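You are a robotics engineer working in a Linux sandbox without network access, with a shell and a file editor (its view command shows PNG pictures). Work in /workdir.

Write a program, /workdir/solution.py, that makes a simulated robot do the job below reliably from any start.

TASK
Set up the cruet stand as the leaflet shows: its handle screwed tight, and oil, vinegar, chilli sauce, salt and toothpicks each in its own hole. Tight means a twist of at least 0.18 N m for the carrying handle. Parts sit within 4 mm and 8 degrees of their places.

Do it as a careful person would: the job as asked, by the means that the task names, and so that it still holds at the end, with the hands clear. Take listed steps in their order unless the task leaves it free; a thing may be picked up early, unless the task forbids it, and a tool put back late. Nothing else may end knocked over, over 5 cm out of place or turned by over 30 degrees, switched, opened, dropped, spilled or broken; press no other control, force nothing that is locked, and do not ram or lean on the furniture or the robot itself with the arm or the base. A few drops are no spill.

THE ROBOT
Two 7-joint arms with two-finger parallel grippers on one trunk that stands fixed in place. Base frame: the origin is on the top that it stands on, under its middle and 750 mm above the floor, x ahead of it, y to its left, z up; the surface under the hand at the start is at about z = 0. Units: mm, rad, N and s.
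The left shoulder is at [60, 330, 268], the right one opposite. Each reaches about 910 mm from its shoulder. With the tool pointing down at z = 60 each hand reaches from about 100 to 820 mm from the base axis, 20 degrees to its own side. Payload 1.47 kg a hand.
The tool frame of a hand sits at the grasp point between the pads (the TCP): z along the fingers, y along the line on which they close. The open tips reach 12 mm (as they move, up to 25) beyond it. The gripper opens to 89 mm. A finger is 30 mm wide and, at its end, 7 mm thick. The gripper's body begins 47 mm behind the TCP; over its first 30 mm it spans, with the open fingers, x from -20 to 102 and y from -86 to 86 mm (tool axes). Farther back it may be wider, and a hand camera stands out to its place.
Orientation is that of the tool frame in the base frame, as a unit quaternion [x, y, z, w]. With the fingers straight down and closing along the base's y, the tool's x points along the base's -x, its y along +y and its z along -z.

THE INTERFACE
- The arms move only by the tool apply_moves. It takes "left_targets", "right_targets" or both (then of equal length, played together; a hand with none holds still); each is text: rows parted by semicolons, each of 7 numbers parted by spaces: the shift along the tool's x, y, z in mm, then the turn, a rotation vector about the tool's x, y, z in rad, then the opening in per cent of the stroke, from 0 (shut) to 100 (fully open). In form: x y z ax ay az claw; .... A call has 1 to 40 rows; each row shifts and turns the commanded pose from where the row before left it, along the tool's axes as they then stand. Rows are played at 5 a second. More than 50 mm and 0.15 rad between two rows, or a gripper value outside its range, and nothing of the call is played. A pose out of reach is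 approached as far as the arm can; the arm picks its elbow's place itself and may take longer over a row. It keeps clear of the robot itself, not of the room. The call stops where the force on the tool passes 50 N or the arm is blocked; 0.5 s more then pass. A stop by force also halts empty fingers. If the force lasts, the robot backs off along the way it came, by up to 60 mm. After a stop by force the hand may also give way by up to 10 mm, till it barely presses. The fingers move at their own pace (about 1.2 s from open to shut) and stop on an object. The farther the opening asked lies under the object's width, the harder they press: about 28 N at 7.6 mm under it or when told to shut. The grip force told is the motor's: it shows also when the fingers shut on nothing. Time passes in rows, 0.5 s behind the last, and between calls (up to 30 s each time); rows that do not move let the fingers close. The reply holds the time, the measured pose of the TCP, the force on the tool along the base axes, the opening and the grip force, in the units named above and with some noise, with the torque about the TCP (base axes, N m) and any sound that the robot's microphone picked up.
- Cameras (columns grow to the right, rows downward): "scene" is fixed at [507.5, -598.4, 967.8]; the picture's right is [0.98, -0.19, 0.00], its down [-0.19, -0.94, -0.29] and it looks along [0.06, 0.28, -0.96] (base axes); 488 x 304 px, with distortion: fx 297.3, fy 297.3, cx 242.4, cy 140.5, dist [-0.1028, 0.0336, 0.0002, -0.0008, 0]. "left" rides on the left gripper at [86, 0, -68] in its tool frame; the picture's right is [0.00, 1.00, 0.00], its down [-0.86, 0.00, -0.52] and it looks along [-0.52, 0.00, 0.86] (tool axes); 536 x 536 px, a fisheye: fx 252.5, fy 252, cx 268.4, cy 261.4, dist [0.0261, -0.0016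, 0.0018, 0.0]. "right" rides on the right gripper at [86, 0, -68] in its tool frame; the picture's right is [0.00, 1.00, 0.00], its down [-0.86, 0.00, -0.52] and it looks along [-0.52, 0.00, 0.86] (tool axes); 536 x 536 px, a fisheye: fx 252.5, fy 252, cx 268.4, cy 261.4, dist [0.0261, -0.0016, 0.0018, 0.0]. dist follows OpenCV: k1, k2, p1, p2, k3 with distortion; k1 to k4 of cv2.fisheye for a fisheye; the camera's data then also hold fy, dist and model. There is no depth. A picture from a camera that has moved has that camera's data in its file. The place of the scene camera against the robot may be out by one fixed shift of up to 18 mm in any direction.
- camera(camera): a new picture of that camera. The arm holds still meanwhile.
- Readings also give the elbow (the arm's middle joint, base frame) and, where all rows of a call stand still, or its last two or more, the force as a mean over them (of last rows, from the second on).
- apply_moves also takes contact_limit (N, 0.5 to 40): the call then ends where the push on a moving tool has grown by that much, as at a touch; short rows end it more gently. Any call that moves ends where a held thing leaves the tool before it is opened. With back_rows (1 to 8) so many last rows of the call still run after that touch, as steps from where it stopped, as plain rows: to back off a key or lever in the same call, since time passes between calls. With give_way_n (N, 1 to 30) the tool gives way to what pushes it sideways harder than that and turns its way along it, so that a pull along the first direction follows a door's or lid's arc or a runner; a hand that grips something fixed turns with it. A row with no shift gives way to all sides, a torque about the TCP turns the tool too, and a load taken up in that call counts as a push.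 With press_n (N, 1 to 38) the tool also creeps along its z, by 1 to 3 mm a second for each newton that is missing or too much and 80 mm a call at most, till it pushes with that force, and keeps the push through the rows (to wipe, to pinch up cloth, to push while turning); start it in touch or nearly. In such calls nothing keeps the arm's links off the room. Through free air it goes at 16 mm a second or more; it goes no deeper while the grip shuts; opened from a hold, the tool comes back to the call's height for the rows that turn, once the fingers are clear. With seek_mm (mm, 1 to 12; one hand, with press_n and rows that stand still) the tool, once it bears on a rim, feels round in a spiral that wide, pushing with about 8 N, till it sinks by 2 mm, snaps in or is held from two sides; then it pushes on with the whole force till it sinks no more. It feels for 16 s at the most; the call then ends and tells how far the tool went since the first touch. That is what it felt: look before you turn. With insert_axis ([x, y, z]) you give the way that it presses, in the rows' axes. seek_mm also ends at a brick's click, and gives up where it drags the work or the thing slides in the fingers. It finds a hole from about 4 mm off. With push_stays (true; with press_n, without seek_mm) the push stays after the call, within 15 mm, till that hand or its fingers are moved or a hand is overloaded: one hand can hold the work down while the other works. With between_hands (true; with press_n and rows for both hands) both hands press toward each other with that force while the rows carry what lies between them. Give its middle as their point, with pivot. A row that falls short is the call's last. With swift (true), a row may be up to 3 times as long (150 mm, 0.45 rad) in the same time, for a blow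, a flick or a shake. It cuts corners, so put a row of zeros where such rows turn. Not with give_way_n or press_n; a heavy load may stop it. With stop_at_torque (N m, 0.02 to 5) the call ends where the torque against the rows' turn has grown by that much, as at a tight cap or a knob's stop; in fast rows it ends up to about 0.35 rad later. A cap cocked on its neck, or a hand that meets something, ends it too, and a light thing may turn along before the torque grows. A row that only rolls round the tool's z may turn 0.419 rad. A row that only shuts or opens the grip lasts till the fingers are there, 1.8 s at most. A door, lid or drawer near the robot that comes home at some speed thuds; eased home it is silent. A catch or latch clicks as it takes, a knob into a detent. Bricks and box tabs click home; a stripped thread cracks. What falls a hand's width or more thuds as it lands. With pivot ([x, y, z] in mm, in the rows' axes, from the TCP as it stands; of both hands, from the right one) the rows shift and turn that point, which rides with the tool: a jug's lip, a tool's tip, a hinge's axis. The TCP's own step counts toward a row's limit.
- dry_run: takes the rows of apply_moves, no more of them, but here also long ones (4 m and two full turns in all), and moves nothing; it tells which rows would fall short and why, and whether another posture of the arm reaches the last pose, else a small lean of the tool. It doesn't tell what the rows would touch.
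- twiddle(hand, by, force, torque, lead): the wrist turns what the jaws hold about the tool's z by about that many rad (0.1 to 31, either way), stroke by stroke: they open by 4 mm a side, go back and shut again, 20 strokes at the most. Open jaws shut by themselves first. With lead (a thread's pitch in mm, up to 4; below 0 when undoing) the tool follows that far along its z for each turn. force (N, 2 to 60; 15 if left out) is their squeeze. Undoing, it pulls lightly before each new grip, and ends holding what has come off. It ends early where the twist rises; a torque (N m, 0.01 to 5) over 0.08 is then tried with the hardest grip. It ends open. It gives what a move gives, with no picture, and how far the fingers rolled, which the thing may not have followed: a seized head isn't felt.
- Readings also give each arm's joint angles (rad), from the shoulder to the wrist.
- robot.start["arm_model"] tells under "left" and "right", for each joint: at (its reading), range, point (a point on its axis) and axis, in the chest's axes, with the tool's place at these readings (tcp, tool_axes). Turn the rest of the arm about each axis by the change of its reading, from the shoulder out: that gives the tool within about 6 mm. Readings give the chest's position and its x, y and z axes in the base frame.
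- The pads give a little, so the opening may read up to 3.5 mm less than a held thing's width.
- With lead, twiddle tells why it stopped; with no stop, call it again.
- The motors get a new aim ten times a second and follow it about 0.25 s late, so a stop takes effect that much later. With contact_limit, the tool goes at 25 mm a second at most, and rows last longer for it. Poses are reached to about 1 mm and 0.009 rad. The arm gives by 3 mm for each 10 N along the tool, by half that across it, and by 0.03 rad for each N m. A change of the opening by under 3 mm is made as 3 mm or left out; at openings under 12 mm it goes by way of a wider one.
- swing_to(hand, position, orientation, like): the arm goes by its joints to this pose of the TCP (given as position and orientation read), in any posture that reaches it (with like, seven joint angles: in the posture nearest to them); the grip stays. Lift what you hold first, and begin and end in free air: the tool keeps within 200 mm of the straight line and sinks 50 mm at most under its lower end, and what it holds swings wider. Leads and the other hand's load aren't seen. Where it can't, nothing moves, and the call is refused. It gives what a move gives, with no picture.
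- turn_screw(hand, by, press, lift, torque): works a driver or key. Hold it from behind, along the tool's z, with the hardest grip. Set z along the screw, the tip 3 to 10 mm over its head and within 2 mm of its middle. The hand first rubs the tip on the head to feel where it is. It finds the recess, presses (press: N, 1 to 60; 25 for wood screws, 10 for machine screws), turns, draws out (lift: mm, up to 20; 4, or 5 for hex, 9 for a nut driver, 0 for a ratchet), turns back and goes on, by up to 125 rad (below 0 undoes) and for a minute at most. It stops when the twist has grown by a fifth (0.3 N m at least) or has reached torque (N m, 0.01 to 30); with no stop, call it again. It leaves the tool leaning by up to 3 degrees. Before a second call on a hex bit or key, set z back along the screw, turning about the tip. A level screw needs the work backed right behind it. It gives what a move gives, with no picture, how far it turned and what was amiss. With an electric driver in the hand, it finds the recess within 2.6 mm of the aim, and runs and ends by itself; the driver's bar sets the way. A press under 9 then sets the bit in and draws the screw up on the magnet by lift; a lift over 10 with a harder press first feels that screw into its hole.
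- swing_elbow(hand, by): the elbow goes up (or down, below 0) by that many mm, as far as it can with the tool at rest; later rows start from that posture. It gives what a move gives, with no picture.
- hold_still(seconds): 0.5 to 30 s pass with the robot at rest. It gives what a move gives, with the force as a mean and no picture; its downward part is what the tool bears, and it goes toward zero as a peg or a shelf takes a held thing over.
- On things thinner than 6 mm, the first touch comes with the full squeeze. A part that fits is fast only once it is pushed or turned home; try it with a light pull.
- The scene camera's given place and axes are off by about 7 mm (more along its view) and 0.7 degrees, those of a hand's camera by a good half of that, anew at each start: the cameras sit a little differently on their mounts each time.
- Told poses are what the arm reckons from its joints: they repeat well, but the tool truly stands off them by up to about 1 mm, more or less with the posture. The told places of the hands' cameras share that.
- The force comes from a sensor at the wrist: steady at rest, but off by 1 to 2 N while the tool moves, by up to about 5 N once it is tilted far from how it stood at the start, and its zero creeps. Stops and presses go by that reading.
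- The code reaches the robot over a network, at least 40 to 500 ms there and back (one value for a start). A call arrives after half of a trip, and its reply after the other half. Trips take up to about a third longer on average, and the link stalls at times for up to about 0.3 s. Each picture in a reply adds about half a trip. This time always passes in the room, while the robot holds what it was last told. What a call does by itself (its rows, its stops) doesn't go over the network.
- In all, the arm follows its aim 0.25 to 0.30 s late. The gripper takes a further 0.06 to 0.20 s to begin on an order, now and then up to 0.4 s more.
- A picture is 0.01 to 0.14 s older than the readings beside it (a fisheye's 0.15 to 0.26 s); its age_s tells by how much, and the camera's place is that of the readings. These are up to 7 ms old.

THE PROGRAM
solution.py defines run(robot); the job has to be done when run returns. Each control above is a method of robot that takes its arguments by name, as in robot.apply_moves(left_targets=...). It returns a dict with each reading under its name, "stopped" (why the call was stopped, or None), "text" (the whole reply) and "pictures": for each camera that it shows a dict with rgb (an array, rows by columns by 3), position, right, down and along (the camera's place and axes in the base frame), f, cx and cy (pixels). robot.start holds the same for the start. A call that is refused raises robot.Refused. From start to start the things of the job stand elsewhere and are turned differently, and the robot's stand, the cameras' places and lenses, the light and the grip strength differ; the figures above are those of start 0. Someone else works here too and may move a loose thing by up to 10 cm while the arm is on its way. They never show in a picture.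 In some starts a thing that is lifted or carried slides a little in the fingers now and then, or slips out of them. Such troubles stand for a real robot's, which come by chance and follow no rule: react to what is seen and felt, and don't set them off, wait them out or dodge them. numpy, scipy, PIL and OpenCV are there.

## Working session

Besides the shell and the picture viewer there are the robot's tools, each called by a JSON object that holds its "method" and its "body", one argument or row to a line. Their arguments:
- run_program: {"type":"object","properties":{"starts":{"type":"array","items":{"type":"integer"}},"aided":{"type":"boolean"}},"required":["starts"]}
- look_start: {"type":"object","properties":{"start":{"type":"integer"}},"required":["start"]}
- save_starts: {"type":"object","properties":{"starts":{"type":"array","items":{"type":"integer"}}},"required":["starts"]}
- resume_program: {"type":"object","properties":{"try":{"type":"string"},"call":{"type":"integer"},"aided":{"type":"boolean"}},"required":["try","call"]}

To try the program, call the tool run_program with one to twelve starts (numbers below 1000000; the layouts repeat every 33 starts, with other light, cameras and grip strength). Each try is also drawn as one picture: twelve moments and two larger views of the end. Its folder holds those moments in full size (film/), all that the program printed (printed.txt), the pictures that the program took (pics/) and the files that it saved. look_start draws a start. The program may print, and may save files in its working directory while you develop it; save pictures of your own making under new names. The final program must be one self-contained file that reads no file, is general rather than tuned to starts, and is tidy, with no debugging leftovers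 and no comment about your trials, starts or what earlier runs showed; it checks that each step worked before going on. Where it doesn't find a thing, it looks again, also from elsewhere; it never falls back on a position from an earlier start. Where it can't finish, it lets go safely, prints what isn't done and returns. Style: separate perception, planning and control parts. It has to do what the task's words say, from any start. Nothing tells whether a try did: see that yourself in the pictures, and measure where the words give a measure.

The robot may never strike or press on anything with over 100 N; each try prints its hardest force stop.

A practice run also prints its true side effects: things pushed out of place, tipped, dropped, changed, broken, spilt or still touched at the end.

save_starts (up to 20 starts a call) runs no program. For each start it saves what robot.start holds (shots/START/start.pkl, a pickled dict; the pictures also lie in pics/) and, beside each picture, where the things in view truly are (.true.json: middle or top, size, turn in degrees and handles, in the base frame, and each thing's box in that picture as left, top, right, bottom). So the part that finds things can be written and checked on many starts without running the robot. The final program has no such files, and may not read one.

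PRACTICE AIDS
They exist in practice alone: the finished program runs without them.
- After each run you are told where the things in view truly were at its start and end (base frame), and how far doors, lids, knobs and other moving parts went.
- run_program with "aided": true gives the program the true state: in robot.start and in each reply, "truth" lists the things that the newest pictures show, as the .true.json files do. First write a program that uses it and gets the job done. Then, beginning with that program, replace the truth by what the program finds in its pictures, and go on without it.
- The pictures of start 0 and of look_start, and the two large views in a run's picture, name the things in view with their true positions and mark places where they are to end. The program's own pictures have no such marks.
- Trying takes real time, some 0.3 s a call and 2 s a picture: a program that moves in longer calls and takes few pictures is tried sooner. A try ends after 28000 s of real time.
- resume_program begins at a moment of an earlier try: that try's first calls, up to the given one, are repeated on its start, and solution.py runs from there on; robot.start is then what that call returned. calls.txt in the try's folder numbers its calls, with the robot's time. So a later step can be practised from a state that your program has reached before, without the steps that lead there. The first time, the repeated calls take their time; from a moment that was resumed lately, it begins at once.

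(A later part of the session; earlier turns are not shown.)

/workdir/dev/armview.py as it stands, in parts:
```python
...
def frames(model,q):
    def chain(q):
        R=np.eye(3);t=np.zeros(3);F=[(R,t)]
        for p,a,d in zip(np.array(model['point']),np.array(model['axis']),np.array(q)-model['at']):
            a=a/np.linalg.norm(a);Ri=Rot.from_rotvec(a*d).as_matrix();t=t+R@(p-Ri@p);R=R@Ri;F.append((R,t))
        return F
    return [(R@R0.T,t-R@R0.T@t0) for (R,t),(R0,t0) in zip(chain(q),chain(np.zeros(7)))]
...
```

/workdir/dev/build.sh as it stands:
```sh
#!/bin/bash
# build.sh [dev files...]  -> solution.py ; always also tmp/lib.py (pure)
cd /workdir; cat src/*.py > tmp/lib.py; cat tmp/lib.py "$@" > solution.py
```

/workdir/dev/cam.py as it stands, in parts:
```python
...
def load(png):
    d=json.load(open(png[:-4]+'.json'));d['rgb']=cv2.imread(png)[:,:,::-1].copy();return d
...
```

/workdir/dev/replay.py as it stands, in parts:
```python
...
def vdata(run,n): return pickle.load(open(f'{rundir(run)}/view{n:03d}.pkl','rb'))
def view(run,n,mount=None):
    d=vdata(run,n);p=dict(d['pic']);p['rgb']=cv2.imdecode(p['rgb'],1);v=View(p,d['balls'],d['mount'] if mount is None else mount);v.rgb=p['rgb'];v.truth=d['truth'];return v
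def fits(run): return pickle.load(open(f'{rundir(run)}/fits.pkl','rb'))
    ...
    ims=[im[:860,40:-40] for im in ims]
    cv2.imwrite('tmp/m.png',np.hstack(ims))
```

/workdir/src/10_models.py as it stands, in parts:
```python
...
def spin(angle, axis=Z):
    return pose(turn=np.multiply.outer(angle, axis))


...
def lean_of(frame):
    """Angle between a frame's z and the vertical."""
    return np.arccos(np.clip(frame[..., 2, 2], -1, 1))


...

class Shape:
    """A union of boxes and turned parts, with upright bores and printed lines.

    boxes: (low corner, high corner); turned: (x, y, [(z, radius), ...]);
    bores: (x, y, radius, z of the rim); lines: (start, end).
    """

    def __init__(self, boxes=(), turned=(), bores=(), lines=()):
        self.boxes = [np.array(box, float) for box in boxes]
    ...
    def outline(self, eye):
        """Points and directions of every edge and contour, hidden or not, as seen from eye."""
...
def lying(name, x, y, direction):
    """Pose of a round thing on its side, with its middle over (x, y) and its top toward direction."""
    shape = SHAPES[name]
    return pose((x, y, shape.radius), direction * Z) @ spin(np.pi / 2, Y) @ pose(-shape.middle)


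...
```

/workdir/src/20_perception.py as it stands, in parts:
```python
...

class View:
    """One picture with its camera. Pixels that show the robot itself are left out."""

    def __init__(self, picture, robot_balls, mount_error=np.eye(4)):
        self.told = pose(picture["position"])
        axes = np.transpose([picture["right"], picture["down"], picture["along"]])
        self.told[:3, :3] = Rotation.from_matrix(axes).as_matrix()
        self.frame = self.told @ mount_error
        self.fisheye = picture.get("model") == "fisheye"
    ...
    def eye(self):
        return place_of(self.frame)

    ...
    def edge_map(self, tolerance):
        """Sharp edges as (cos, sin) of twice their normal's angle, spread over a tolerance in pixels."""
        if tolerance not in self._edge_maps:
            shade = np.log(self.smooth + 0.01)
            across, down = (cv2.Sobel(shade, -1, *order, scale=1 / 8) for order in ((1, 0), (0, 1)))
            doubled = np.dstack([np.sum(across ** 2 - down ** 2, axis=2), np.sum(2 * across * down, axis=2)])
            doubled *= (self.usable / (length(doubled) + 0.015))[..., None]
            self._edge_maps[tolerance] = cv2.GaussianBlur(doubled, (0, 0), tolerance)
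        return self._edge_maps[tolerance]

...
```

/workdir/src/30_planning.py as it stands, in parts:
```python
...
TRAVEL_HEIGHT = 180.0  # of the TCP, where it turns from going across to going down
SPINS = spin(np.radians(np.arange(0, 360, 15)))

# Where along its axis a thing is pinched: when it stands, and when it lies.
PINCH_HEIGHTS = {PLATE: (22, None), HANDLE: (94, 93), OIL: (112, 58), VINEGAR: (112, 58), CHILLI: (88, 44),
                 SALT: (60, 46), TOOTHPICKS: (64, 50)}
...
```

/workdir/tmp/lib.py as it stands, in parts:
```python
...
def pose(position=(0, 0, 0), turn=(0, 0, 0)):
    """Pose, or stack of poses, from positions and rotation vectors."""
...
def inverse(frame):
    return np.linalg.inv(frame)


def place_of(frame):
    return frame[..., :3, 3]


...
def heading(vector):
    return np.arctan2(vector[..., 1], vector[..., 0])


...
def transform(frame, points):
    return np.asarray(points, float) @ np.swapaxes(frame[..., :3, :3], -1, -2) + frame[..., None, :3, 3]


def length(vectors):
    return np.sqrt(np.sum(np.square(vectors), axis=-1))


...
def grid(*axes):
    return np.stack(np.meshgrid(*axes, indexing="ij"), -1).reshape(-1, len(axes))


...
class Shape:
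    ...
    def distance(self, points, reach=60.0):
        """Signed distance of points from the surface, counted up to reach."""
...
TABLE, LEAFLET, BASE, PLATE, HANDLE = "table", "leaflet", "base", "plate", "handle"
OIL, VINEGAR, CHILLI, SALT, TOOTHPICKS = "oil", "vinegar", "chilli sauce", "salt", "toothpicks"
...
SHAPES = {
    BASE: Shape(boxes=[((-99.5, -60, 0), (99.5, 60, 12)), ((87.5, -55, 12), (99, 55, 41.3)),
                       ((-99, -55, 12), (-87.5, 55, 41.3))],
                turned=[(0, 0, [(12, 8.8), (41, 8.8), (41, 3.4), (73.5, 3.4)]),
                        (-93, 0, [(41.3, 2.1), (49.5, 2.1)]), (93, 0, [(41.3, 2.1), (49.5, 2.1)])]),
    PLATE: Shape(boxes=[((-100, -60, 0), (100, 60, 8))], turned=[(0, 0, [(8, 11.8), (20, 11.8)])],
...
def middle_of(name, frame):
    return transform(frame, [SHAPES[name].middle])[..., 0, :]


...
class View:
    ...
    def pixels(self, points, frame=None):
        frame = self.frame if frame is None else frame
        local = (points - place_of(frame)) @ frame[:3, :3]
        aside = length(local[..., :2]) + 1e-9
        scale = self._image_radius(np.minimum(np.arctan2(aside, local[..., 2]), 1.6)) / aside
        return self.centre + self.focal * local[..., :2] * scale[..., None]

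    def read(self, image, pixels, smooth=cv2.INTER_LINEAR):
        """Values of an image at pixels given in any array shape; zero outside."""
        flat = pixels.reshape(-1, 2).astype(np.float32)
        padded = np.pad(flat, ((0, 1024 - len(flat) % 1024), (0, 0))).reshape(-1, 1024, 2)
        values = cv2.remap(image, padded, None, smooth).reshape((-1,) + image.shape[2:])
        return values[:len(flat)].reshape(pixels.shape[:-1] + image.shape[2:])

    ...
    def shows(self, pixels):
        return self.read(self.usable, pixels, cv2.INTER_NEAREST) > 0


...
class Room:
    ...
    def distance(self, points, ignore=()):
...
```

{"method": "run_program", "body": {
  "starts": [40,41,42,43,44,45,46,47,48,49,50],
  "aided": true
}}

```text
start 40: the program ran to its end; ended at 65 s after 32 calls; force stops 0; side effects: none; picture: runs/014_start40/film.png
truly, at the start (base frame, mm): cruet base middle [450.0, -296.0, 37.0], turned 69.0 degrees; cruet plate middle [401.0, -591.0, 10.0], turned -128.0 degrees; olive oil cruet middle [564.0, -110.0, 63.0], turned -36.0 degrees; vinegar cruet middle [725.0, -313.0, 63.0], turned -162.0 degrees; chilli sauce cruet middle [673.0, -176.0, 48.0], turned 87.0 degrees; salt shaker middle [602.0, -369.0, 35.0], turned 162.0 degrees; toothpick holder middle [585.0, -440.0, 38.0], turned 138.0 degrees; carrying handle middle [616.0, -233.0, 14.0], turned 131.0 degrees; leaflet middle [289.0, -87.0, 133.0], turned 41.0 degrees
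truly, at the end (base frame, mm): cruet base middle [450.0, -296.0, 37.0], turned 69.0 degrees; cruet plate middle [401.0, -591.0, 10.0], turned -128.0 degrees; olive oil cruet middle [564.0, -110.0, 63.0], turned -36.0 degrees; vinegar cruet middle [725.0, -313.0, 63.0], turned -162.0 degrees; chilli sauce cruet middle [673.0, -176.0, 48.0], turned 87.0 degrees; salt shaker middle [602.0, -369.0, 35.0], turned 162.0 degrees; toothpick holder middle [585.0, -440.0, 38.0], turned 138.0 degrees; carrying handle middle [616.0, -233.0, 14.0], turned 131.0 degrees; leaflet middle [289.0, -87.0, 133.0], turned 41.0 degrees

start 41: the program ran to its end; ended at 39 s after 27 calls; force stops 0; side effects: none; picture: runs/014_start41/film.png
truly, at the start (base frame, mm): cruet base middle [434.0, -268.0, 37.0], turned 68.0 degrees; cruet plate middle [271.0, -498.0, 10.0], turned 138.0 degrees; olive oil cruet middle [721.0, -332.0, 63.0], turned -158.0 degrees; vinegar cruet middle [575.0, -442.0, 63.0], turned 109.0 degrees; chilli sauce cruet middle [613.0, -66.0, 48.0], turned 42.0 degrees; salt shaker middle [664.0, -168.0, 35.0], turned -150.0 degrees; toothpick holder middle [353.0, -412.0, 38.0], turned -115.0 degrees; carrying handle middle [669.0, -309.0, 14.0], turned 21.0 degrees; leaflet middle [253.0, -71.0, 133.0], turned 51.0 degrees
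truly, at the end (base frame, mm): cruet base middle [434.0, -268.0, 37.0], turned 68.0 degrees; cruet plate middle [271.0, -498.0, 10.0], turned 138.0 degrees; olive oil cruet middle [721.0, -332.0, 63.0], turned -158.0 degrees; vinegar cruet middle [575.0, -442.0, 63.0], turned 109.0 degrees; chilli sauce cruet middle [613.0, -66.0, 48.0], turned 42.0 degrees; salt shaker middle [664.0, -168.0, 35.0], turned -150.0 degrees; toothpick holder middle [353.0, -412.0, 38.0], turned -115.0 degrees; carrying handle middle [669.0, -309.0, 14.0], turned 21.0 degrees; leaflet middle [253.0, -71.0, 133.0], turned 51.0 degrees

start 42: the program ran to its end; ended at 47 s after 28 calls; force stops 0; side effects: none; picture: runs/014_start42/film.png
truly, at the start (base frame, mm): cruet base middle [372.0, 352.0, 37.0], turned 49.0 degrees; cruet plate middle [624.0, 222.0, 10.0], turned -40.0 degrees; olive oil cruet middle [379.0, 568.0, 63.0], turned 11.0 degrees; vinegar cruet middle [228.0, 380.0, 63.0], turned -176.0 degrees; chilli sauce cruet middle [275.0, 456.0, 48.0], turned -165.0 degrees; salt shaker middle [540.0, 522.0, 35.0], turned -4.0 degrees; toothpick holder middle [690.0, 336.0, 38.0], turned -165.0 degrees; carrying handle middle [534.0, 354.0, 14.0], turned 61.0 degrees; leaflet middle [325.0, 33.0, 133.0], turned 132.0 degrees
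truly, at the end (base frame, mm): cruet base middle [372.0, 352.0, 37.0], turned 49.0 degrees; cruet plate middle [624.0, 222.0, 10.0], turned -40.0 degrees; olive oil cruet middle [379.0, 568.0, 63.0], turned 11.0 degrees; vinegar cruet middle [228.0, 380.0, 63.0], turned -176.0 degrees; chilli sauce cruet middle [275.0, 456.0, 48.0], turned -165.0 degrees; salt shaker middle [540.0, 522.0, 35.0], turned -4.0 degrees; toothpick holder middle [690.0, 336.0, 38.0], turned -165.0 degrees; carrying handle middle [534.0, 354.0, 14.0], turned 61.0 degrees; leaflet middle [325.0, 33.0, 133.0], turned 132.0 degrees

start 43: the program ran to its end; ended at 45 s after 28 calls; force stops 0; side effects: none; picture: runs/014_start43/film.png
truly, at the start (base frame, mm): cruet base middle [467.0, 325.0, 37.0], turned 135.0 degrees; cruet plate middle [692.0, 263.0, 10.0], turned -144.0 degrees; olive oil cruet middle [292.0, 569.0, 63.0], turned 177.0 degrees; vinegar cruet middle [597.0, 415.0, 63.0], turned -99.0 degrees; chilli sauce cruet middle [347.0, 454.0, 48.0], turned -165.0 degrees; salt shaker middle [399.0, 634.0, 35.0], turned 171.0 degrees; toothpick holder middle [394.0, 497.0, 38.0], turned -94.0 degrees; carrying handle middle [575.0, 116.0, 14.0], turned -106.0 degrees; leaflet middle [257.0, 85.0, 133.0], turned 118.0 degrees
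truly, at the end (base frame, mm): cruet base middle [467.0, 325.0, 37.0], turned 135.0 degrees; cruet plate middle [692.0, 263.0, 10.0], turned -144.0 degrees; olive oil cruet middle [292.0, 569.0, 63.0], turned 177.0 degrees; vinegar cruet middle [597.0, 415.0, 63.0], turned -99.0 degrees; chilli sauce cruet middle [347.0, 454.0, 48.0], turned -165.0 degrees; salt shaker middle [399.0, 634.0, 35.0], turned 171.0 degrees; toothpick holder middle [394.0, 497.0, 38.0], turned -94.0 degrees; carrying handle middle [575.0, 116.0, 14.0], turned -106.0 degrees; leaflet middle [257.0, 85.0, 133.0], turned 118.0 degrees

start 44: the program ran to its end; ended at 56 s after 30 calls; force stops 0; side effects: none; picture: runs/014_start44/film.png
truly, at the start (base frame, mm): cruet base middle [300.0, 460.0, 37.0], turned 180.0 degrees; cruet plate middle [537.0, 472.0, 10.0], turned 12.0 degrees; olive oil cruet middle [179.0, 571.0, 63.0], turned -61.0 degrees; vinegar cruet middle [65.0, 501.0, 63.0], turned -177.0 degrees; chilli sauce cruet middle [219.0, 334.0, 48.0], turned 147.0 degrees; salt shaker middle [390.0, 345.0, 35.0], turned 1.0 degrees; toothpick holder middle [103.0, 584.0, 38.0], turned 58.0 degrees; carrying handle middle [309.0, 615.0, 14.0], turned 88.0 degrees; leaflet middle [293.0, 145.0, 133.0], turned -177.0 degrees
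truly, at the end (base frame, mm): cruet base middle [300.0, 460.0, 37.0], turned 180.0 degrees; cruet plate middle [537.0, 472.0, 10.0], turned 12.0 degrees; olive oil cruet middle [179.0, 571.0, 63.0], turned -61.0 degrees; vinegar cruet middle [65.0, 501.0, 63.0], turned -177.0 degrees; chilli sauce cruet middle [219.0, 334.0, 48.0], turned 147.0 degrees; salt shaker middle [390.0, 345.0, 35.0], turned 1.0 degrees; toothpick holder middle [103.0, 584.0, 38.0], turned 58.0 degrees; carrying handle middle [309.0, 615.0, 14.0], turned 88.0 degrees; leaflet middle [293.0, 145.0, 133.0], turned -177.0 degrees

start 45: the program ran to its end; ended at 77 s after 31 calls; force stops 0; side effects: none; picture: runs/014_start45/film.png
truly, at the start (base frame, mm): cruet base middle [486.0, 361.0, 37.0], turned 73.0 degrees; cruet plate middle [675.0, 246.0, 10.0], turned -148.0 degrees; olive oil cruet middle [341.0, 495.0, 63.0], turned 43.0 degrees; vinegar cruet middle [342.0, 662.0, 63.0], turned -76.0 degrees; chilli sauce cruet middle [222.0, 521.0, 48.0], turned 165.0 degrees; salt shaker middle [285.0, 407.0, 35.0], turned 6.0 degrees; toothpick holder middle [461.0, 532.0, 38.0], turned -94.0 degrees; carrying handle middle [451.0, 653.0, 14.0], turned -144.0 degrees; leaflet middle [349.0, 113.0, 133.0], turned 136.0 degrees
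truly, at the end (base frame, mm): cruet base middle [486.0, 361.0, 37.0], turned 73.0 degrees; cruet plate middle [675.0, 246.0, 10.0], turned -148.0 degrees; olive oil cruet middle [341.0, 495.0, 63.0], turned 43.0 degrees; vinegar cruet middle [342.0, 662.0, 63.0], turned -76.0 degrees; chilli sauce cruet middle [222.0, 521.0, 48.0], turned 165.0 degrees; salt shaker middle [285.0, 407.0, 35.0], turned 6.0 degrees; toothpick holder middle [461.0, 532.0, 38.0], turned -94.0 degrees; carrying handle middle [451.0, 653.0, 14.0], turned -144.0 degrees; leaflet middle [349.0, 113.0, 133.0], turned 136.0 degrees

start 46: the program ran to its end; ended at 48 s after 31 calls; force stops 0; side effects: none; picture: runs/014_start46/film.png
truly, at the start (base frame, mm): cruet base middle [392.0, -316.0, 37.0], turned 130.0 degrees; cruet plate middle [357.0, -533.0, 10.0], turned -30.0 degrees; olive oil cruet middle [678.0, -181.0, 63.0], turned -141.0 degrees; vinegar cruet middle [440.0, -148.0, 63.0], turned 73.0 degrees; chilli sauce cruet middle [644.0, -236.0, 48.0], turned 47.0 degrees; salt shaker middle [552.0, -144.0, 35.0], turned -9.0 degrees; toothpick holder middle [519.0, -427.0, 38.0], turned -162.0 degrees; carrying handle middle [568.0, -289.0, 14.0], turned 25.0 degrees; leaflet middle [311.0, -38.0, 133.0], turned 43.0 degrees
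truly, at the end (base frame, mm): cruet base middle [392.0, -316.0, 37.0], turned 130.0 degrees; cruet plate middle [357.0, -533.0, 10.0], turned -30.0 degrees; olive oil cruet middle [678.0, -181.0, 63.0], turned -141.0 degrees; vinegar cruet middle [440.0, -148.0, 63.0], turned 73.0 degrees; chilli sauce cruet middle [644.0, -236.0, 48.0], turned 47.0 degrees; salt shaker middle [552.0, -144.0, 35.0], turned -9.0 degrees; toothpick holder middle [519.0, -427.0, 38.0], turned -162.0 degrees; carrying handle middle [568.0, -289.0, 14.0], turned 25.0 degrees; leaflet middle [311.0, -38.0, 133.0], turned 43.0 degrees

start 47: the program ran to its end; ended at 54 s after 30 calls; force stops 0; side effects: none; picture: runs/014_start47/film.png
truly, at the start (base frame, mm): cruet base middle [435.0, -216.0, 37.0], turned -145.0 degrees; cruet plate middle [365.0, -515.0, 10.0], turned -144.0 degrees; olive oil cruet middle [628.0, -349.0, 63.0], turned -29.0 degrees; vinegar cruet middle [594.0, -268.0, 63.0], turned 40.0 degrees; chilli sauce cruet middle [546.0, -386.0, 48.0], turned 39.0 degrees; salt shaker middle [485.0, -334.0, 35.0], turned 157.0 degrees; toothpick holder middle [719.0, -272.0, 38.0], turned -87.0 degrees; carrying handle middle [306.0, -347.0, 14.0], turned -125.0 degrees; leaflet middle [215.0, -56.0, 133.0], turned 45.0 degrees
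truly, at the end (base frame, mm): cruet base middle [435.0, -216.0, 37.0], turned -145.0 degrees; cruet plate middle [365.0, -515.0, 10.0], turned -144.0 degrees; olive oil cruet middle [628.0, -349.0, 63.0], turned -29.0 degrees; vinegar cruet middle [594.0, -268.0, 63.0], turned 40.0 degrees; chilli sauce cruet middle [546.0, -386.0, 48.0], turned 39.0 degrees; salt shaker middle [485.0, -334.0, 35.0], turned 157.0 degrees; toothpick holder middle [719.0, -272.0, 38.0], turned -87.0 degrees; carrying handle middle [306.0, -347.0, 14.0], turned -125.0 degrees; leaflet middle [215.0, -56.0, 133.0], turned 45.0 degrees

start 48: the program ran to its end; ended at 47 s after 28 calls; force stops 0; side effects: none; picture: runs/014_start48/film.png
truly, at the start (base frame, mm): cruet base middle [452.0, 292.0, 37.0], turned -101.0 degrees; cruet plate middle [636.0, 193.0, 10.0], turned 55.0 degrees; olive oil cruet middle [615.0, 420.0, 63.0], turned 115.0 degrees; vinegar cruet middle [408.0, 572.0, 63.0], turned 149.0 degrees; chilli sauce cruet middle [569.0, 519.0, 48.0], turned 70.0 degrees; salt shaker middle [359.0, 469.0, 35.0], turned -154.0 degrees; toothpick holder middle [455.0, 517.0, 38.0], turned -21.0 degrees; carrying handle middle [566.0, 400.0, 14.0], turned 121.0 degrees; leaflet middle [302.0, 79.0, 133.0], turned 132.0 degrees
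truly, at the end (base frame, mm): cruet base middle [452.0, 292.0, 37.0], turned -101.0 degrees; cruet plate middle [636.0, 193.0, 10.0], turned 55.0 degrees; olive oil cruet middle [615.0, 420.0, 63.0], turned 115.0 degrees; vinegar cruet middle [408.0, 572.0, 63.0], turned 149.0 degrees; chilli sauce cruet middle [569.0, 519.0, 48.0], turned 70.0 degrees; salt shaker middle [359.0, 469.0, 35.0], turned -154.0 degrees; toothpick holder middle [455.0, 517.0, 38.0], turned -21.0 degrees; carrying handle middle [566.0, 400.0, 14.0], turned 121.0 degrees; leaflet middle [302.0, 79.0, 133.0], turned 132.0 degrees

start 49: the program ran to its end; ended at 45 s after 29 calls; force stops 0; side effects: none; picture: runs/014_start49/film.png
truly, at the start (base frame, mm): cruet base middle [467.0, -325.0, 37.0], turned 45.0 degrees; cruet plate middle [362.0, -544.0, 10.0], turned 107.0 degrees; olive oil cruet middle [568.0, -68.0, 63.0], turned -55.0 degrees; vinegar cruet middle [564.0, -182.0, 63.0], turned 14.0 degrees; chilli sauce cruet middle [754.0, -191.0, 48.0], turned -107.0 degrees; salt shaker middle [701.0, -291.0, 35.0], turned -129.0 degrees; toothpick holder middle [614.0, -332.0, 38.0], turned -146.0 degrees; carrying handle middle [574.0, -426.0, 14.0], turned 14.0 degrees; leaflet middle [284.0, -115.0, 133.0], turned 37.0 degrees
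truly, at the end (base frame, mm): cruet base middle [467.0, -325.0, 37.0], turned 45.0 degrees; cruet plate middle [362.0, -544.0, 10.0], turned 107.0 degrees; olive oil cruet middle [568.0, -68.0, 63.0], turned -55.0 degrees; vinegar cruet middle [564.0, -182.0, 63.0], turned 14.0 degrees; chilli sauce cruet middle [754.0, -191.0, 48.0], turned -107.0 degrees; salt shaker middle [701.0, -291.0, 35.0], turned -129.0 degrees; toothpick holder middle [614.0, -332.0, 38.0], turned -146.0 degrees; carrying handle middle [574.0, -426.0, 14.0], turned 14.0 degrees; leaflet middle [284.0, -115.0, 133.0], turned 37.0 degrees

start 50: the program ran to its end; ended at 57 s after 31 calls; force stops 0; side effects: none; picture: runs/014_start50/film.png
truly, at the start (base frame, mm): cruet base middle [453.0, -222.0, 37.0], turned -48.0 degrees; cruet plate middle [278.0, -272.0, 10.0], turned 139.0 degrees; olive oil cruet middle [568.0, -71.0, 63.0], turned -139.0 degrees; vinegar cruet middle [461.0, -59.0, 63.0], turned -129.0 degrees; chilli sauce cruet middle [612.0, -153.0, 48.0], turned 167.0 degrees; salt shaker middle [552.0, -347.0, 35.0], turned 60.0 degrees; toothpick holder middle [582.0, -200.0, 38.0], turned -40.0 degrees; carrying handle middle [423.0, -460.0, 14.0], turned 16.0 degrees; leaflet middle [204.0, -35.0, 133.0], turned 45.0 degrees
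truly, at the end (base frame, mm): cruet base middle [453.0, -222.0, 37.0], turned -48.0 degrees; cruet plate middle [278.0, -272.0, 10.0], turned 139.0 degrees; olive oil cruet middle [568.0, -71.0, 63.0], turned -139.0 degrees; vinegar cruet middle [461.0, -59.0, 63.0], turned -129.0 degrees; chilli sauce cruet middle [612.0, -153.0, 48.0], turned 167.0 degrees; salt shaker middle [552.0, -347.0, 35.0], turned 60.0 degrees; toothpick holder middle [582.0, -200.0, 38.0], turned -40.0 degrees; carrying handle middle [423.0, -460.0, 14.0], turned 16.0 degrees; leaflet middle [204.0, -35.0, 133.0], turned 45.0 degrees
```

```bash
cd /workdir; for s in 40 41 42 43 44 45 46 47 48 49 50; do f=runs/014_start$s/log.txt; echo "$s $(grep route $f | awk '{printf "%s/%s ",$2,$3}') $(grep mount $f) dqmax $(grep -o 'dq [0-9.]*' $f | sort | tail -1)"; grep 'REFUSED\|STOP\|leant' $f | cut -c1-200; done
cat > tmp/a.py <<'E'
import sys;sys.path.insert(0,'dev')
from replay import *
E={}
for r in sorted(glob.glob('runs/014*')):
    f=fits(r)[0];t=vdata(r,f['views'][-1])['truth']
    for n,s in f['res'].items(): E.setdefault(n,[]).append(np.r_[middle_of(n,s[0])-t[n]['centre'],s[1]])
for n,e in E.items(): print(n,np.mean(e,0),np.abs(e).max(0),np.min(e,0)[3].round(2))
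E
python3 tmp/a.py
```

```text
40 0.0s/1 5.7s/None 4.2s/None 0.0s/2 0.0s/1 0.0s/1 0.0s/1 0.0s/1 0.0s/1 0.0s/1 0.0s/1   mount [-0.7 -0.6 -8.6] [-0.7  0.2 -0.1] 3.3s dqmax dq 0.13
41 0.0s/1 0.0s/1 0.0s/1 0.0s/1 0.0s/1 0.0s/1 0.0s/1 0.0s/1 0.0s/1   mount [ 0.4 -6.2 -9.1] [-0.4  0.2 -0.2] 3.0s dqmax dq 0.05
42 0.0s/1 0.0s/1 0.0s/1 0.0s/1 0.0s/1 0.0s/1 0.0s/1 0.0s/1 0.0s/1   mount [ 0.4 -2.  -0. ] [ 0.2 -0.  -0.2] 3.0s dqmax dq 0.03
43 0.1s/2 0.0s/1 0.0s/1 0.0s/1 0.0s/1 0.0s/1 0.0s/1 0.0s/1 0.0s/1   mount [-2.2  1.9  0.5] [-0.5  0.   0.3] 2.9s dqmax dq 0.06
44 0.0s/1 0.0s/1 0.0s/1 0.0s/1 0.0s/1 0.0s/1 0.0s/1 0.0s/1 0.0s/1   mount [ 1.4 -2.3  3.3] [-0.2 -0.5 -0.1] 2.8s dqmax dq 0.10
45 0.0s/1 7.4s/None 7.8s/None 0.1s/2 0.0s/1 0.0s/1 7.6s/None 8.4s/None 0.0s/1 0.0s/1 0.0s/1 0.0s/1 0.0s/1   mount [ 0.4  1.6 -2. ] [-0.2  0.2  0.2] 2.0s dqmax dq 0.12
46 0.0s/1 0.0s/2 0.0s/1 0.0s/1 0.0s/1 0.0s/1 0.0s/1 0.0s/1 0.0s/1   mount [ 2.2 -2.1 -3.2] [-0.3 -0.2 -0.2] 3.4s dqmax dq 0.04
47 0.0s/1 0.0s/1 0.0s/1 0.0s/1 0.0s/1 0.0s/1 0.0s/1 0.0s/1 0.0s/1   mount [-2.2 -0.8 -2.3] [ 0.1  0.6 -0.1] 3.0s dqmax dq 0.08
48 0.0s/1 3.4s/2 0.0s/1 0.0s/1 0.0s/1 0.0s/1 0.0s/1 0.0s/1 0.0s/1   mount [0.7 1.3 7.5] [-0.5  0.2  0.2] 3.3s dqmax dq 0.05
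49 0.0s/1 0.0s/1 0.0s/1 0.0s/1 0.0s/1 0.0s/1 0.0s/1 0.0s/1 0.0s/1   mount [ 0.4 -1.6  1. ] [ 0.   0.3 -0.2] 3.2s dqmax dq 0.05
50 0.0s/1 0.0s/1 0.0s/1 0.0s/1 0.0s/1 0.0s/1 0.0s/1 0.0s/1 0.0s/1   mount [-3.2 -1.3 -3.9] [-0.2 -0.2  0. ] 3.4s dqmax dq 0.07
base [-0.08 -0.04 -0.21  0.74] [1.28 1.76 0.38 0.8 ] 0.7
plate [ 0.11 -0.05 -0.1   0.91] [1.55 1.64 0.42 0.93] 0.87
oil [-0.41  0.19 -1.37  0.75] [2.14 2.19 1.63 0.81] 0.69
vinegar [-0.09  0.13 -1.26  0.74] [1.36 1.29 1.52 0.77] 0.7
chilli sauce [ 0.04  0.05 -1.34  0.78] [1.24 1.64 1.53 0.84] 0.74
salt [-0.14  0.17  0.25  0.83] [1.24 1.11 0.44 0.87] 0.81
toothpicks [-0.03 -0.02  0.33  0.83] [1.24 1.65 0.53 0.89] 0.78
handle [-0.28  0.42 -0.15  0.74] [1.76 1.93 0.57 0.79] 0.65
```

```bash
cd /workdir; cat > dev/colours.py <<'E'
import sys;sys.path.insert(0,'dev')
from replay import *
def feat(l): l=np.log(l+.004);return np.stack([l[...,0]-l[...,1],l[...,2]-l[...,1],l.mean(-1)],-1)
BANDS={OIL:dict(body=[(4,20),(76,100)],label=[(28,64)],cap=[(110,124)]),VINEGAR:dict(body=[(4,20),(76,100)],label=[(28,64)],cap=[(110,124)]),
 CHILLI:dict(body=[(4,24),(56,78)],label=[(31,49)],cap=[(84,94)]),SALT:dict(body=[(4,36)],label=[(42,56)],cap=[(62,70)]),TOOTHPICKS:dict(body=[(4,41),(64,76)],label=[(48,59)]),
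 HANDLE:dict(socket=[(2,15)],rod=[(20,72)],knob=[(82,106)])}
def surf(n,rs):
    p=SHAPES[n].turned[0][1];out=[]
    for a,b in rs:
        g=grid(np.arange(a,b+.1,4),np.arange(0,6.28,.4));r=np.interp(g[:,0],p[:,0],p[:,1]);out.append(np.c_[r*np.cos(g[:,1]),r*np.sin(g[:,1]),g[:,0],np.cos(g[:,1]),np.sin(g[:,1]),0*r+.3])
    return np.vstack(out)
S={(n,k):surf(n,r) for n,b in BANDS.items() for k,r in b.items()}
g=grid(np.arange(-80,81,10),np.arange(-50,51,10));S[BASE,'top']=np.c_[g,np.tile([12,0,0,1],(len(g),1))]
p=np.c_[g,np.full(len(g),6.)];p=p[SHAPES[PLATE].distance(p)<-1.9];S[PLATE,'top']=np.c_[p[:,:2],np.tile([8,0,0,1],(len(p),1))]
D={}
for r in sorted(glob.glob('runs/014*')):
    f=fits(r)[0];th=f['things']|{n:s[0] for n,s in f['res'].items()};V=[view(r,n,f['mount']) for n in f['views']]
    L=th[LEAFLET];front=pose(place_of(L)*(1,1,0),heading(L[:3,0])*Z);P=transform(front,grid(np.arange(-250,251,10),np.arange(-380,-20,10),[0]))
    T=[feat(v.read(v.smooth,px)[v.shows(px)]) for v in V for px in [v.pixels(P)]];ref=np.median(np.vstack(T[:5]),0)
    print(r[-2:],ref,'per view spread',np.std([np.median(t,0) for t in T],0))
    D.setdefault(('table',''),[]).append(np.vstack(T)[::40]-ref)
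    for v in V:
        for (n,k),s in S.items():
            W=transform(th[n],s[:,:3]);si=v.eye-W;si/=length(si)[:,None];px=v.pixels(W);ok=v.shows(px)&((s[:,3:]@th[n][:3,:3].T*si).sum(1)>.6)
            rays=W[:,None]+si[:,None]*np.arange(3,200,4)[:,None]
            for m,F in th.items(): ok&=~(SHAPES[m].distance(transform(inverse(F),rays),0.)<-.3).any(1)
            if ok.sum()>3: D.setdefault((n,k),[]).append(feat(v.read(v.smooth,px[ok]))-ref)
im=np.full((700,1400,3),255,np.uint8);rg=np.random.default_rng(0)
for (n,k),d in D.items():
    a=np.vstack(d);m=np.median(a,0);print(n,k,len(a),m,(np.percentile(a,84,0)-np.percentile(a,16,0))/2)
    c=tuple(int(x) for x in rg.integers(0,220,3))
    for p in a[rg.integers(0,len(a),500)]:
        cv2.circle(im,(int(330+p[0]*150),int(400-p[1]*130)),1,c,-1);cv2.circle(im,(int(1050+p[2]*130),int(400-p[1]*130)),1,c,-1)
for (n,k),d in D.items():
    m=np.median(np.vstack(d),0)
    for x in (330+m[0]*150,1050+m[2]*130): cv2.putText(im,n[:4]+k[:3],(int(x),int(400-m[1]*130)),0,.45,(0,0,0),1)
cv2.imwrite('tmp/m.png',im);pickle.dump(D,open('tmp/colours.pkl','wb'))
E
python3 dev/colours.py
```

```text
40 [ 0.95 -1.07 -2.42] per view spread [0.08 0.13 0.29]
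41 [ 0.93 -1.08 -2.35] per view spread [0.11 0.17 0.36]
42 [ 0.73 -0.84 -1.71] per view spread [0.1  0.17 0.25]
43 [ 0.76 -1.11 -1.84] per view spread [0.08 0.14 0.19]
44 [ 0.72 -0.97 -2.02] per view spread [0.1  0.17 0.25]
45 [ 0.84 -1.07 -1.8 ] per view spread [0.12 0.14 0.32]
46 [ 0.93 -1.13 -2.14] per view spread [0.1  0.16 0.32]
47 [ 0.91 -1.04 -2.92] per view spread [0.08 0.13 0.34]
48 [ 0.79 -1.   -2.16] per view spread [0.09 0.13 0.29]
49 [ 0.88 -1.13 -2.22] per view spread [0.08 0.17 0.21]
50 [ 0.95 -1.02 -2.38] per view spread [0.09 0.15 0.27]
table  3641 [-0.    0.03 -0.04] [0.23 0.36 0.86]
oil body 3134 [-0.64 -1.28 -1.31] [0.21 0.63 0.61]
oil label 2568 [-0.47  0.13  0.04] [0.13 0.4  0.96]
oil cap 920 [-1.33 -0.25 -1.81] [0.31 0.25 0.47]
vinegar body 2942 [ 0.62  0.99 -2.05] [0.34 0.3  0.52]
vinegar label 2572 [-0.32  0.68  0.05] [0.35 0.19 1.23]
vinegar cap 927 [ 0.37  2.2  -1.35] [0.18 0.42 0.58]
chilli sauce body 3068 [ 1.65  0.18 -1.59] [0.52 0.35 0.49]
chilli sauce label 1301 [-0.22 -0.56 -0.14] [0.15 0.16 0.66]
chilli sauce cap 762 [ 1.82  0.51 -1.55] [0.41 0.18 0.49]
salt body 2514 [-0.43  0.61  0.33] [0.21 0.23 0.77]
salt label 1015 [-0.67  0.84  0.36] [0.18 0.22 0.74]
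salt cap 758 [-0.51  0.67 -0.01] [0.31 0.33 1.06]
toothpicks body 3607 [ 0.09 -1.43 -0.93] [0.24 0.66 0.64]
toothpicks label 757 [-0.36  0.25  0.23] [0.21 0.22 0.7 ]
handle socket 1222 [-0.51  0.65  0.06] [0.3  0.33 1.18]
handle rod 4076 [-0.54  0.74  0.3 ] [0.2  0.22 1.01]
handle knob 1781 [ 0.17  0.4  -1.45] [0.2  0.2  0.85]
base top 14811 [ 0.06  0.47 -1.07] [0.28 0.19 0.86]
plate top 6809 [-0.34  0.17  0.81] [0.12 0.18 0.38]
```

View /workdir/tmp/m.png

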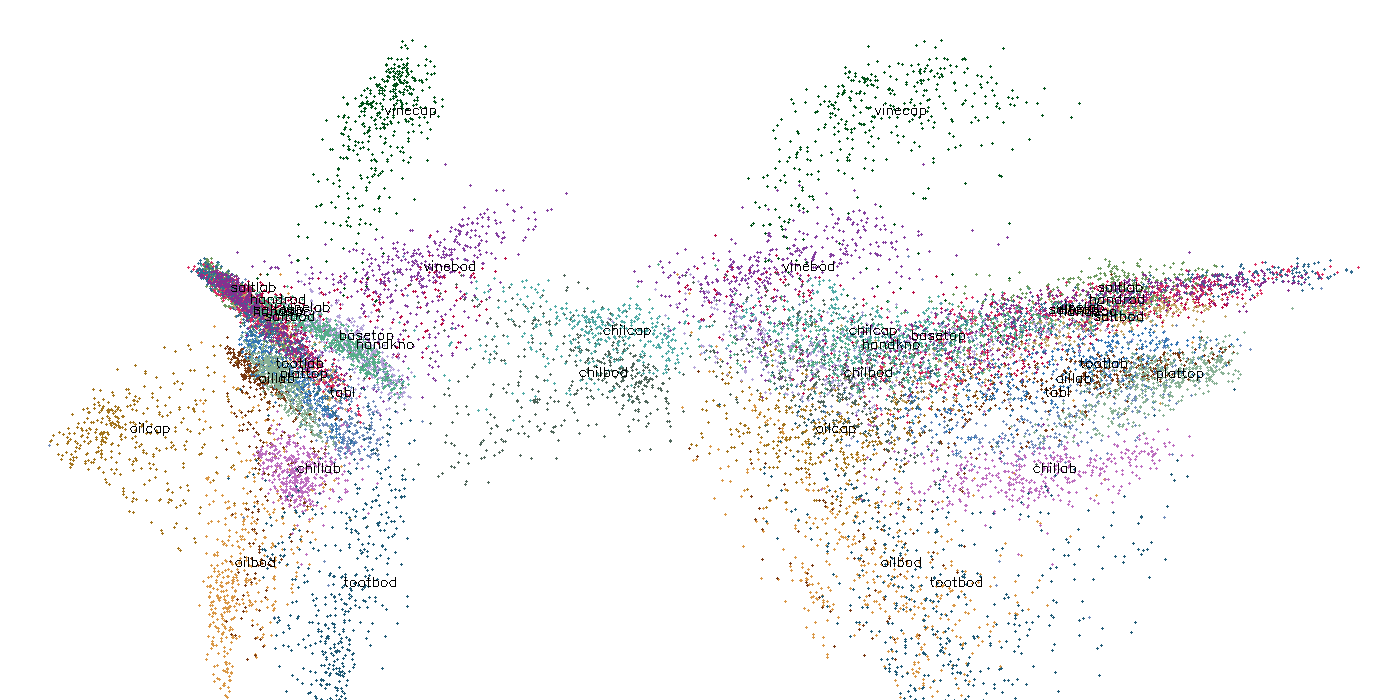

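```bash
cd /workdir; python3 - <<'E'
import pickle,numpy as np
np.set_printoptions(precision=2,suppress=True)
D=pickle.load(open('tmp/colours.pkl','rb'))
G=dict(table=[('table','')],light=[('plate','top')],dark=[('base','top'),('handle','knob')],pale=[('salt','body'),('salt','label'),('salt','cap'),('handle','rod'),('handle','socket')],
 green=[('oil','body'),('oil','cap')],maroon=[('vinegar','body'),('vinegar','cap')],red=[('chilli sauce','body'),('chilli sauce','cap')],yellow=[('toothpicks','body')])
for k,v in G.items():
    a=np.vstack([np.vstack(D[x]) for x in v]);f=np.c_[a[:,0]+.62*a[:,1],a[:,1],a[:,2]];m=np.median(f,0);s=(np.percentile(f,90,0)-np.percentile(f,10,0))/2.56
    print(k,m,s,np.corrcoef(f.T)[np.triu_indices(3,1)])
E
cat > src/24_detect.py <<'E'


# Colours as (hue, blueness, brightness), each taken against the table's: mean and spread.
COLOURS = {"table": ((0.0, 0.0, 0.0), (0.1, 0.4, 0.9)), "light wood": ((-0.22, 0.15, 0.7), (0.09, 0.25, 0.55)),
           "dark wood": ((0.35, 0.5, -1.1), (0.17, 0.25, 0.9)), "pale": ((-0.06, 0.72, 0.2), (0.14, 0.27, 1.0)),
           "green": ((-1.45, -1.0, -1.4), (0.45, 0.7, 0.7)), "maroon": ((1.35, 1.25, -1.9), (0.5, 0.65, 0.7)),
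           "red": ((1.8, 0.25, -1.6), (0.6, 0.38, 0.6)), "yellow": ((-0.75, -1.35, -0.9), (0.35, 0.6, 0.7))}
# The colour of each thing; of a round one between two heights.
PAINT = {BASE: [("dark wood", 0, 0)], PLATE: [("light wood", 0, 0)], OIL: [("green", 55, 118)],
         VINEGAR: [("maroon", 55, 118)], CHILLI: [("red", 42, 88)], TOOTHPICKS: [("yellow", 8, 70)],
         SALT: [("pale", 10, 62)], HANDLE: [("pale", 6, 60), ("dark wood", 82, 102)]}


def tones(light):
    red, green, blue = np.moveaxis(np.log(light + 0.004), -1, 0)
    return np.stack([red - green + 0.62 * (blue - green), blue - green, (red + green + blue) / 3], axis=-1)


def table_tone(views, spots):
    """The usual tone at these spots of the table, which tells the light and the camera's cast."""
    pixels = [view.pixels(spots) for view in views]
    return np.median(np.vstack([tones(view.read(view.smooth, p)[view.shows(p)]) for view, p in zip(views, pixels)]), axis=0)


def colour_odds(light, table):
    """For each pixel, how likely it is to be of each of the COLOURS."""
    means, spreads = np.moveaxis(np.array(list(COLOURS.values()), np.float32), 1, 0)
    misfit = np.sum(((tones(light) - table.astype(np.float32))[..., None, :] - means) ** 2 / spreads ** 2, axis=-1)
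    odds = (1 + misfit / 6) ** -4.5 / np.prod(spreads, axis=1)
    return odds / (odds.sum(axis=-1, keepdims=True) + 0.01)


def paint_points(name):
    """Points in a thing, and the number of the colour that should be seen toward each."""
    shape = SHAPES[name]
    if shape.round:
        rows = [(0, 0, z, list(COLOURS).index(colour)) for colour, *span in PAINT[name] for z in np.linspace(*span, 6)]
    else:
        top = shape.boxes[0][1, 2]
        sheet = grid(np.arange(-84, 85, 12), np.arange(-48, 49, 12), [top - 3], [list(COLOURS).index(PAINT[name][0][0])])
        rows = sheet[shape.distance(sheet[:, :3]) < -2.5] + (0, 0, 3, 0)
    return np.array(rows)[:, :3], np.array(rows)[:, 3].astype(int)


def colour_match(views, name, frame, table):
    """Share of a thing's places in the pictures that have its colour."""
    points, colours = paint_points(name)
    odds = []
    for view in views:
        pixels = view.pixels(transform(frame, points))
        seen = colour_odds(view.read(view.smooth, pixels), table)[np.arange(len(colours)), colours]
        odds += list(seen[view.shows(pixels)])
    return np.mean(odds) if odds else 0.0


class TopView:
    """Edges and colours in level slices of the room, averaged over several views."""

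    CELL, CELLS = 2.5, 400

    def __init__(self, views, middle, table):
        self.views, self.table = views, table
        self.corner = np.array(middle[:2]) - self.CELL * self.CELLS / 2
        self.places = self.corner + self.CELL * grid(range(self.CELLS), range(self.CELLS)).reshape(self.CELLS, -1, 2)
        self._odds = [colour_odds(view.smooth, table) for view in views]
        self._slices = {}

    def slice(self, height):
        if height not in self._slices:
            total, count = 0, 0.7
            for view, odds in zip(self.views, self._odds):
                pixels = view.pixels(np.dstack([self.places, np.full(self.places.shape[:2], height)]))
                seen = cv2.erode(view.shows(pixels).astype(np.uint8), np.ones((3, 3)))[..., None]
                edges = cv2.GaussianBlur(edge_field(view.read(view.smooth, pixels), 0.04), (0, 0), 1.0)
                colours = [view.read(np.ascontiguousarray(part), pixels) for part in np.split(odds, 2, axis=2)]
                total, count = total + np.dstack([edges, *colours]) * seen, count + seen
            self._slices[height] = np.ascontiguousarray(np.moveaxis(total / count, 2, 0), np.float32)
        return self._slices[height]

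    def scores(self, name, frame):
        """How well the thing would match at each place, if it were shifted there from this pose."""
        shape = SHAPES[name]
        local, along = shape.outline(transform(inverse(frame), [1e5 * Z])[0])
        edges, along = transform(frame, local), along @ frame[:3, :3].T
        paints, colours = paint_points(name)
        paints = transform(frame, paints)
        if shape.round and lean_of(frame) < 0.8:
            levels = np.array([20, 45, 70, 95, 120])
            keep = np.abs(edges[:, 2, None] - levels).min(axis=1) < 7
        else:
            levels = np.round(paints[:1, 2])
            keep = (np.abs(edges[:, 2] - levels) < 4) & (np.abs(along[:, 2]) < 0.5)
        edges, along = edges[keep], along[keep]
        round_it = paints + (shape.radius + 18) * SPINS[::4, None, :3, 0] * shape.round
        marks = [(edges, 0, 2 * (along[:, 0] ** 2 - along[:, 1] ** 2)), (edges, 1, -4 * along[:, 0] * along[:, 1]),
                 (paints, 2 + colours, 1.0), (round_it, 2 + colours, -0.5 * shape.round)]
        kernels = np.zeros((len(levels), 2 + len(COLOURS), 101, 101), np.float32)
        for points, channel, weight in marks:
            level = np.abs(points[..., 2, None] - levels).argmin(axis=-1)
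            cell = np.round(points[..., :2] / self.CELL).astype(int) + 50
            np.add.at(kernels, (level, channel, cell[..., 0], cell[..., 1]), weight / level.size)
        return sum(cv2.filter2D(self.slice(levels[level])[channel], -1, kernels[level, channel], borderType=cv2.BORDER_CONSTANT)
                   for level, channel in zip(*np.nonzero(kernels.any(axis=(2, 3)))))

    def candidates(self, name, frames, free, count=3):
        """The best places for a thing, each with the best of the given poses."""
        scores = np.array([self.scores(name, frame) for frame in frames])
        best = np.where(free, scores.max(axis=0), -np.inf)
        for _ in range(count):
            cell = np.unravel_index(np.argmax(best), best.shape)
            yield pose((*self.places[cell], 0)) @ frames[np.argmax(scores[:, cell[0], cell[1]])], best[cell]
            best[length(self.places - self.places[cell]) < 30] = -np.inf
E
python3 - <<'E'
s=open('src/20_perception.py').read()
s=s.replace('''            shade = np.log(self.smooth + 0.01)
            across, down = (cv2.Sobel(shade, -1, *order, scale=1 / 8) for order in ((1, 0), (0, 1)))
            doubled = np.dstack([np.sum(across ** 2 - down ** 2, axis=2), np.sum(2 * across * down, axis=2)])
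            doubled *= (self.usable / (length(doubled) + 0.015))[..., None]
            self._edge_maps[tolerance] = cv2.GaussianBlur(doubled, (0, 0), tolerance)
''','''            field = edge_field(self.smooth, 0.015) * self.usable[..., None]
            self._edge_maps[tolerance] = cv2.GaussianBlur(field, (0, 0), tolerance)
''').replace('''        """Sharp edges as (cos, sin) of twice their normal's angle, spread over a tolerance in pixels."""''','''        """The picture's edge field, spread over a tolerance in pixels."""''').replace('''class View:''','''def edge_field(light, faint):
    """Edges as (cos, sin) of twice their normal's angle; faint ones count for less."""
    shade = np.log(light + 0.01)
    across, down = (cv2.Sobel(shade, -1, *order, scale=1 / 8) for order in ((1, 0), (0, 1)))
    doubled = np.dstack([np.sum(across ** 2 - down ** 2, axis=2), np.sum(2 * across * down, axis=2)])
    return doubled / (length(doubled) + faint)[..., None]


class View:''')
open('src/20_perception.py','w').write(s)
s=open('src/30_planning.py').read()
s=s.replace("SPINS = spin(np.radians(np.arange(0, 360, 15)))\n","")
open('src/30_planning.py','w').write(s)
s=open('src/10_models.py').read()
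s=s.replace("class Shape:","SPINS = spin(np.radians(np.arange(0, 360, 15)))\n\n\nclass Shape:")
open('src/10_models.py','w').write(s)
E
dev/build.sh; cat > dev/det1.py <<'E'
from replay import *
import time
for r in sorted(glob.glob('runs/014*'))[int(sys.argv[1])::2]:
    f=fits(r)[0];T={n:s[0] for n,s in f['res'].items()};V=[view(r,n) for n in f['views'][:5]];t=time.time()
    L=f['things'][LEAFLET];front=pose(place_of(L)*(1,1,0),heading(L[:3,0])*Z);tab=table_tone(V,transform(front,grid(np.arange(-250,251,10),np.arange(-380,-20,10),[0])))
    top=TopView(V,transform(front,[(0,-230,0)])[0],tab);out=[]
    for n in T:
        fr=spin(np.radians(np.arange(0,360 if n==PLATE else 180,5))) if n in(BASE,PLATE) else [lying(n,0,0,a) for a in np.radians(np.arange(0,360,10))] if n==HANDLE else [np.eye(4)]
        c=list(top.candidates(n,fr,True,2));out.append(f"{n[:4]} {length(middle_of(n,c[0][0])-middle_of(n,T[n])):3.0f} {c[0][1]:.2f}/{c[1][1]:.2f} c{colour_match(V,n,T[n],tab):.2f}")
    print(r[-2:],'|'.join(out),round(time.time()-t))
E
export OMP_NUM_THREADS=1 OPENBLAS_NUM_THREADS=1; python3 dev/det1.py 0 > tmp/o0 & python3 dev/det1.py 1 > tmp/o1; wait; cat tmp/o0 tmp/o1
```

```text
table [-0.03  0.03 -0.04] [0.21 0.35 0.86] [ 0.53 -0.54 -0.01]
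light [-0.24  0.17  0.81] [0.07 0.18 0.38] [ 0.13 -0.54  0.62]
dark [ 0.35  0.46 -1.11] [0.16 0.19 0.85] [-0.72 -0.72  0.4 ]
pale [-0.08  0.69  0.28] [0.09 0.25 0.9 ] [-0.65 -0.72  0.78]
green [-1.43 -1.03 -1.44] [0.5  0.69 0.63] [ 0.67 -0.45 -0.47]
maroon [ 1.3   1.09 -1.89] [0.51 0.67 0.62] [0.73 0.39 0.56]
red [ 1.91  0.26 -1.58] [0.54 0.36 0.49] [ 0.49 -0.21 -0.4 ]
yellow [-0.86 -1.43 -0.93] [0.53 0.64 0.67] [ 0.9  -0.59 -0.23]
40 base  19 1.31/0.96 c0.76|plat   6 1.08/0.74 c0.76|oil   1 1.11/0.54 c0.90|vine   1 1.26/0.63 c0.89|chil   2 0.93/0.44 c0.85|salt   6 0.92/0.65 c0.70|toot   2 0.80/0.49 c0.45|hand   2 1.29/1.09 c0.69 8
42 base   2 1.40/0.98 c0.84|plat   2 1.21/0.71 c0.64|oil   3 0.96/0.61 c0.83|vine   3 1.19/0.63 c0.82|chil   1 1.02/0.63 c0.87|salt   7 0.99/0.79 c0.65|toot   1 0.82/0.64 c0.46|hand   2 1.40/1.02 c0.76 6
44 base  22 1.42/1.23 c0.72|plat   1 1.38/0.88 c0.84|oil   2 1.08/0.59 c0.77|vine   2 1.25/0.55 c0.90|chil   1 1.05/0.48 c0.81|salt   4 1.05/0.69 c0.68|toot   3 1.12/0.46 c0.53|hand   2 1.45/0.90 c0.79 6
46 base   2 1.27/0.78 c0.61|plat   1 1.45/0.96 c0.87|oil   1 1.28/0.60 c0.84|vine   1 1.29/0.62 c0.83|chil   2 1.02/0.57 c0.77|salt   4 1.13/0.67 c0.75|toot   1 1.07/0.49 c0.54|hand   1 1.45/0.98 c0.80 6
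48 base   4 1.33/0.99 c0.77|plat   5 1.19/0.76 c0.77|oil   4 0.99/0.49 c0.72|vine   2 1.04/0.63 c0.87|chil   2 0.90/0.70 c0.81|salt   6 0.96/0.63 c0.85|toot   6 0.94/0.60 c0.53|hand   5 1.07/0.96 c0.65 6
50 base   4 1.24/0.83 c0.67|plat   3 1.25/0.81 c0.80|oil   6 0.96/0.53 c0.75|vine   3 1.03/0.56 c0.77|chil   4 0.93/0.57 c0.86|salt   2 0.89/0.62 c0.60|toot   4 0.92/0.45 c0.50|hand   5 1.46/1.05 c0.79 7
41 base  17 1.22/0.98 c0.56|plat   3 1.19/0.85 c0.89|oil   9 0.98/0.58 c0.76|vine   6 1.14/0.63 c0.69|chil   9 0.98/0.49 c0.83|salt   6 0.99/0.63 c0.72|toot   3 0.78/0.52 c0.41|hand   3 1.27/1.01 c0.71 8
43 base   6 1.32/1.10 c0.81|plat   4 1.14/0.78 c0.72|oil   4 0.97/0.58 c0.88|vine   2 1.19/0.69 c0.85|chil   7 0.94/0.59 c0.92|salt 308 0.77/0.74 c0.80|toot   4 0.80/0.56 c0.41|hand   5 1.39/0.99 c0.71 6
45 base   6 1.28/0.94 c0.75|plat   1 1.33/0.85 c0.77|oil   2 1.20/0.50 c0.82|vine   2 1.11/0.64 c0.89|chil   4 0.98/0.60 c0.93|salt   6 1.03/0.73 c0.83|toot   4 0.92/0.59 c0.49|hand   2 1.27/1.05 c0.80 6
47 base  21 1.24/1.17 c0.73|plat   2 1.42/0.99 c0.89|oil   3 0.98/0.51 c0.60|vine   3 1.09/0.48 c0.73|chil   4 0.84/0.43 c0.61|salt   3 1.06/0.62 c0.53|toot   3 1.10/0.57 c0.50|hand   2 1.21/0.93 c0.74 6
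49 base   2 1.42/1.26 c0.83|plat   2 1.34/0.89 c0.84|oil   3 0.94/0.54 c0.75|vine   2 1.18/0.59 c0.87|chil   2 1.09/0.48 c0.83|salt   5 1.15/0.69 c0.83|toot   4 1.00/0.45 c0.47|hand   2 1.46/1.01 c0.81 8
```

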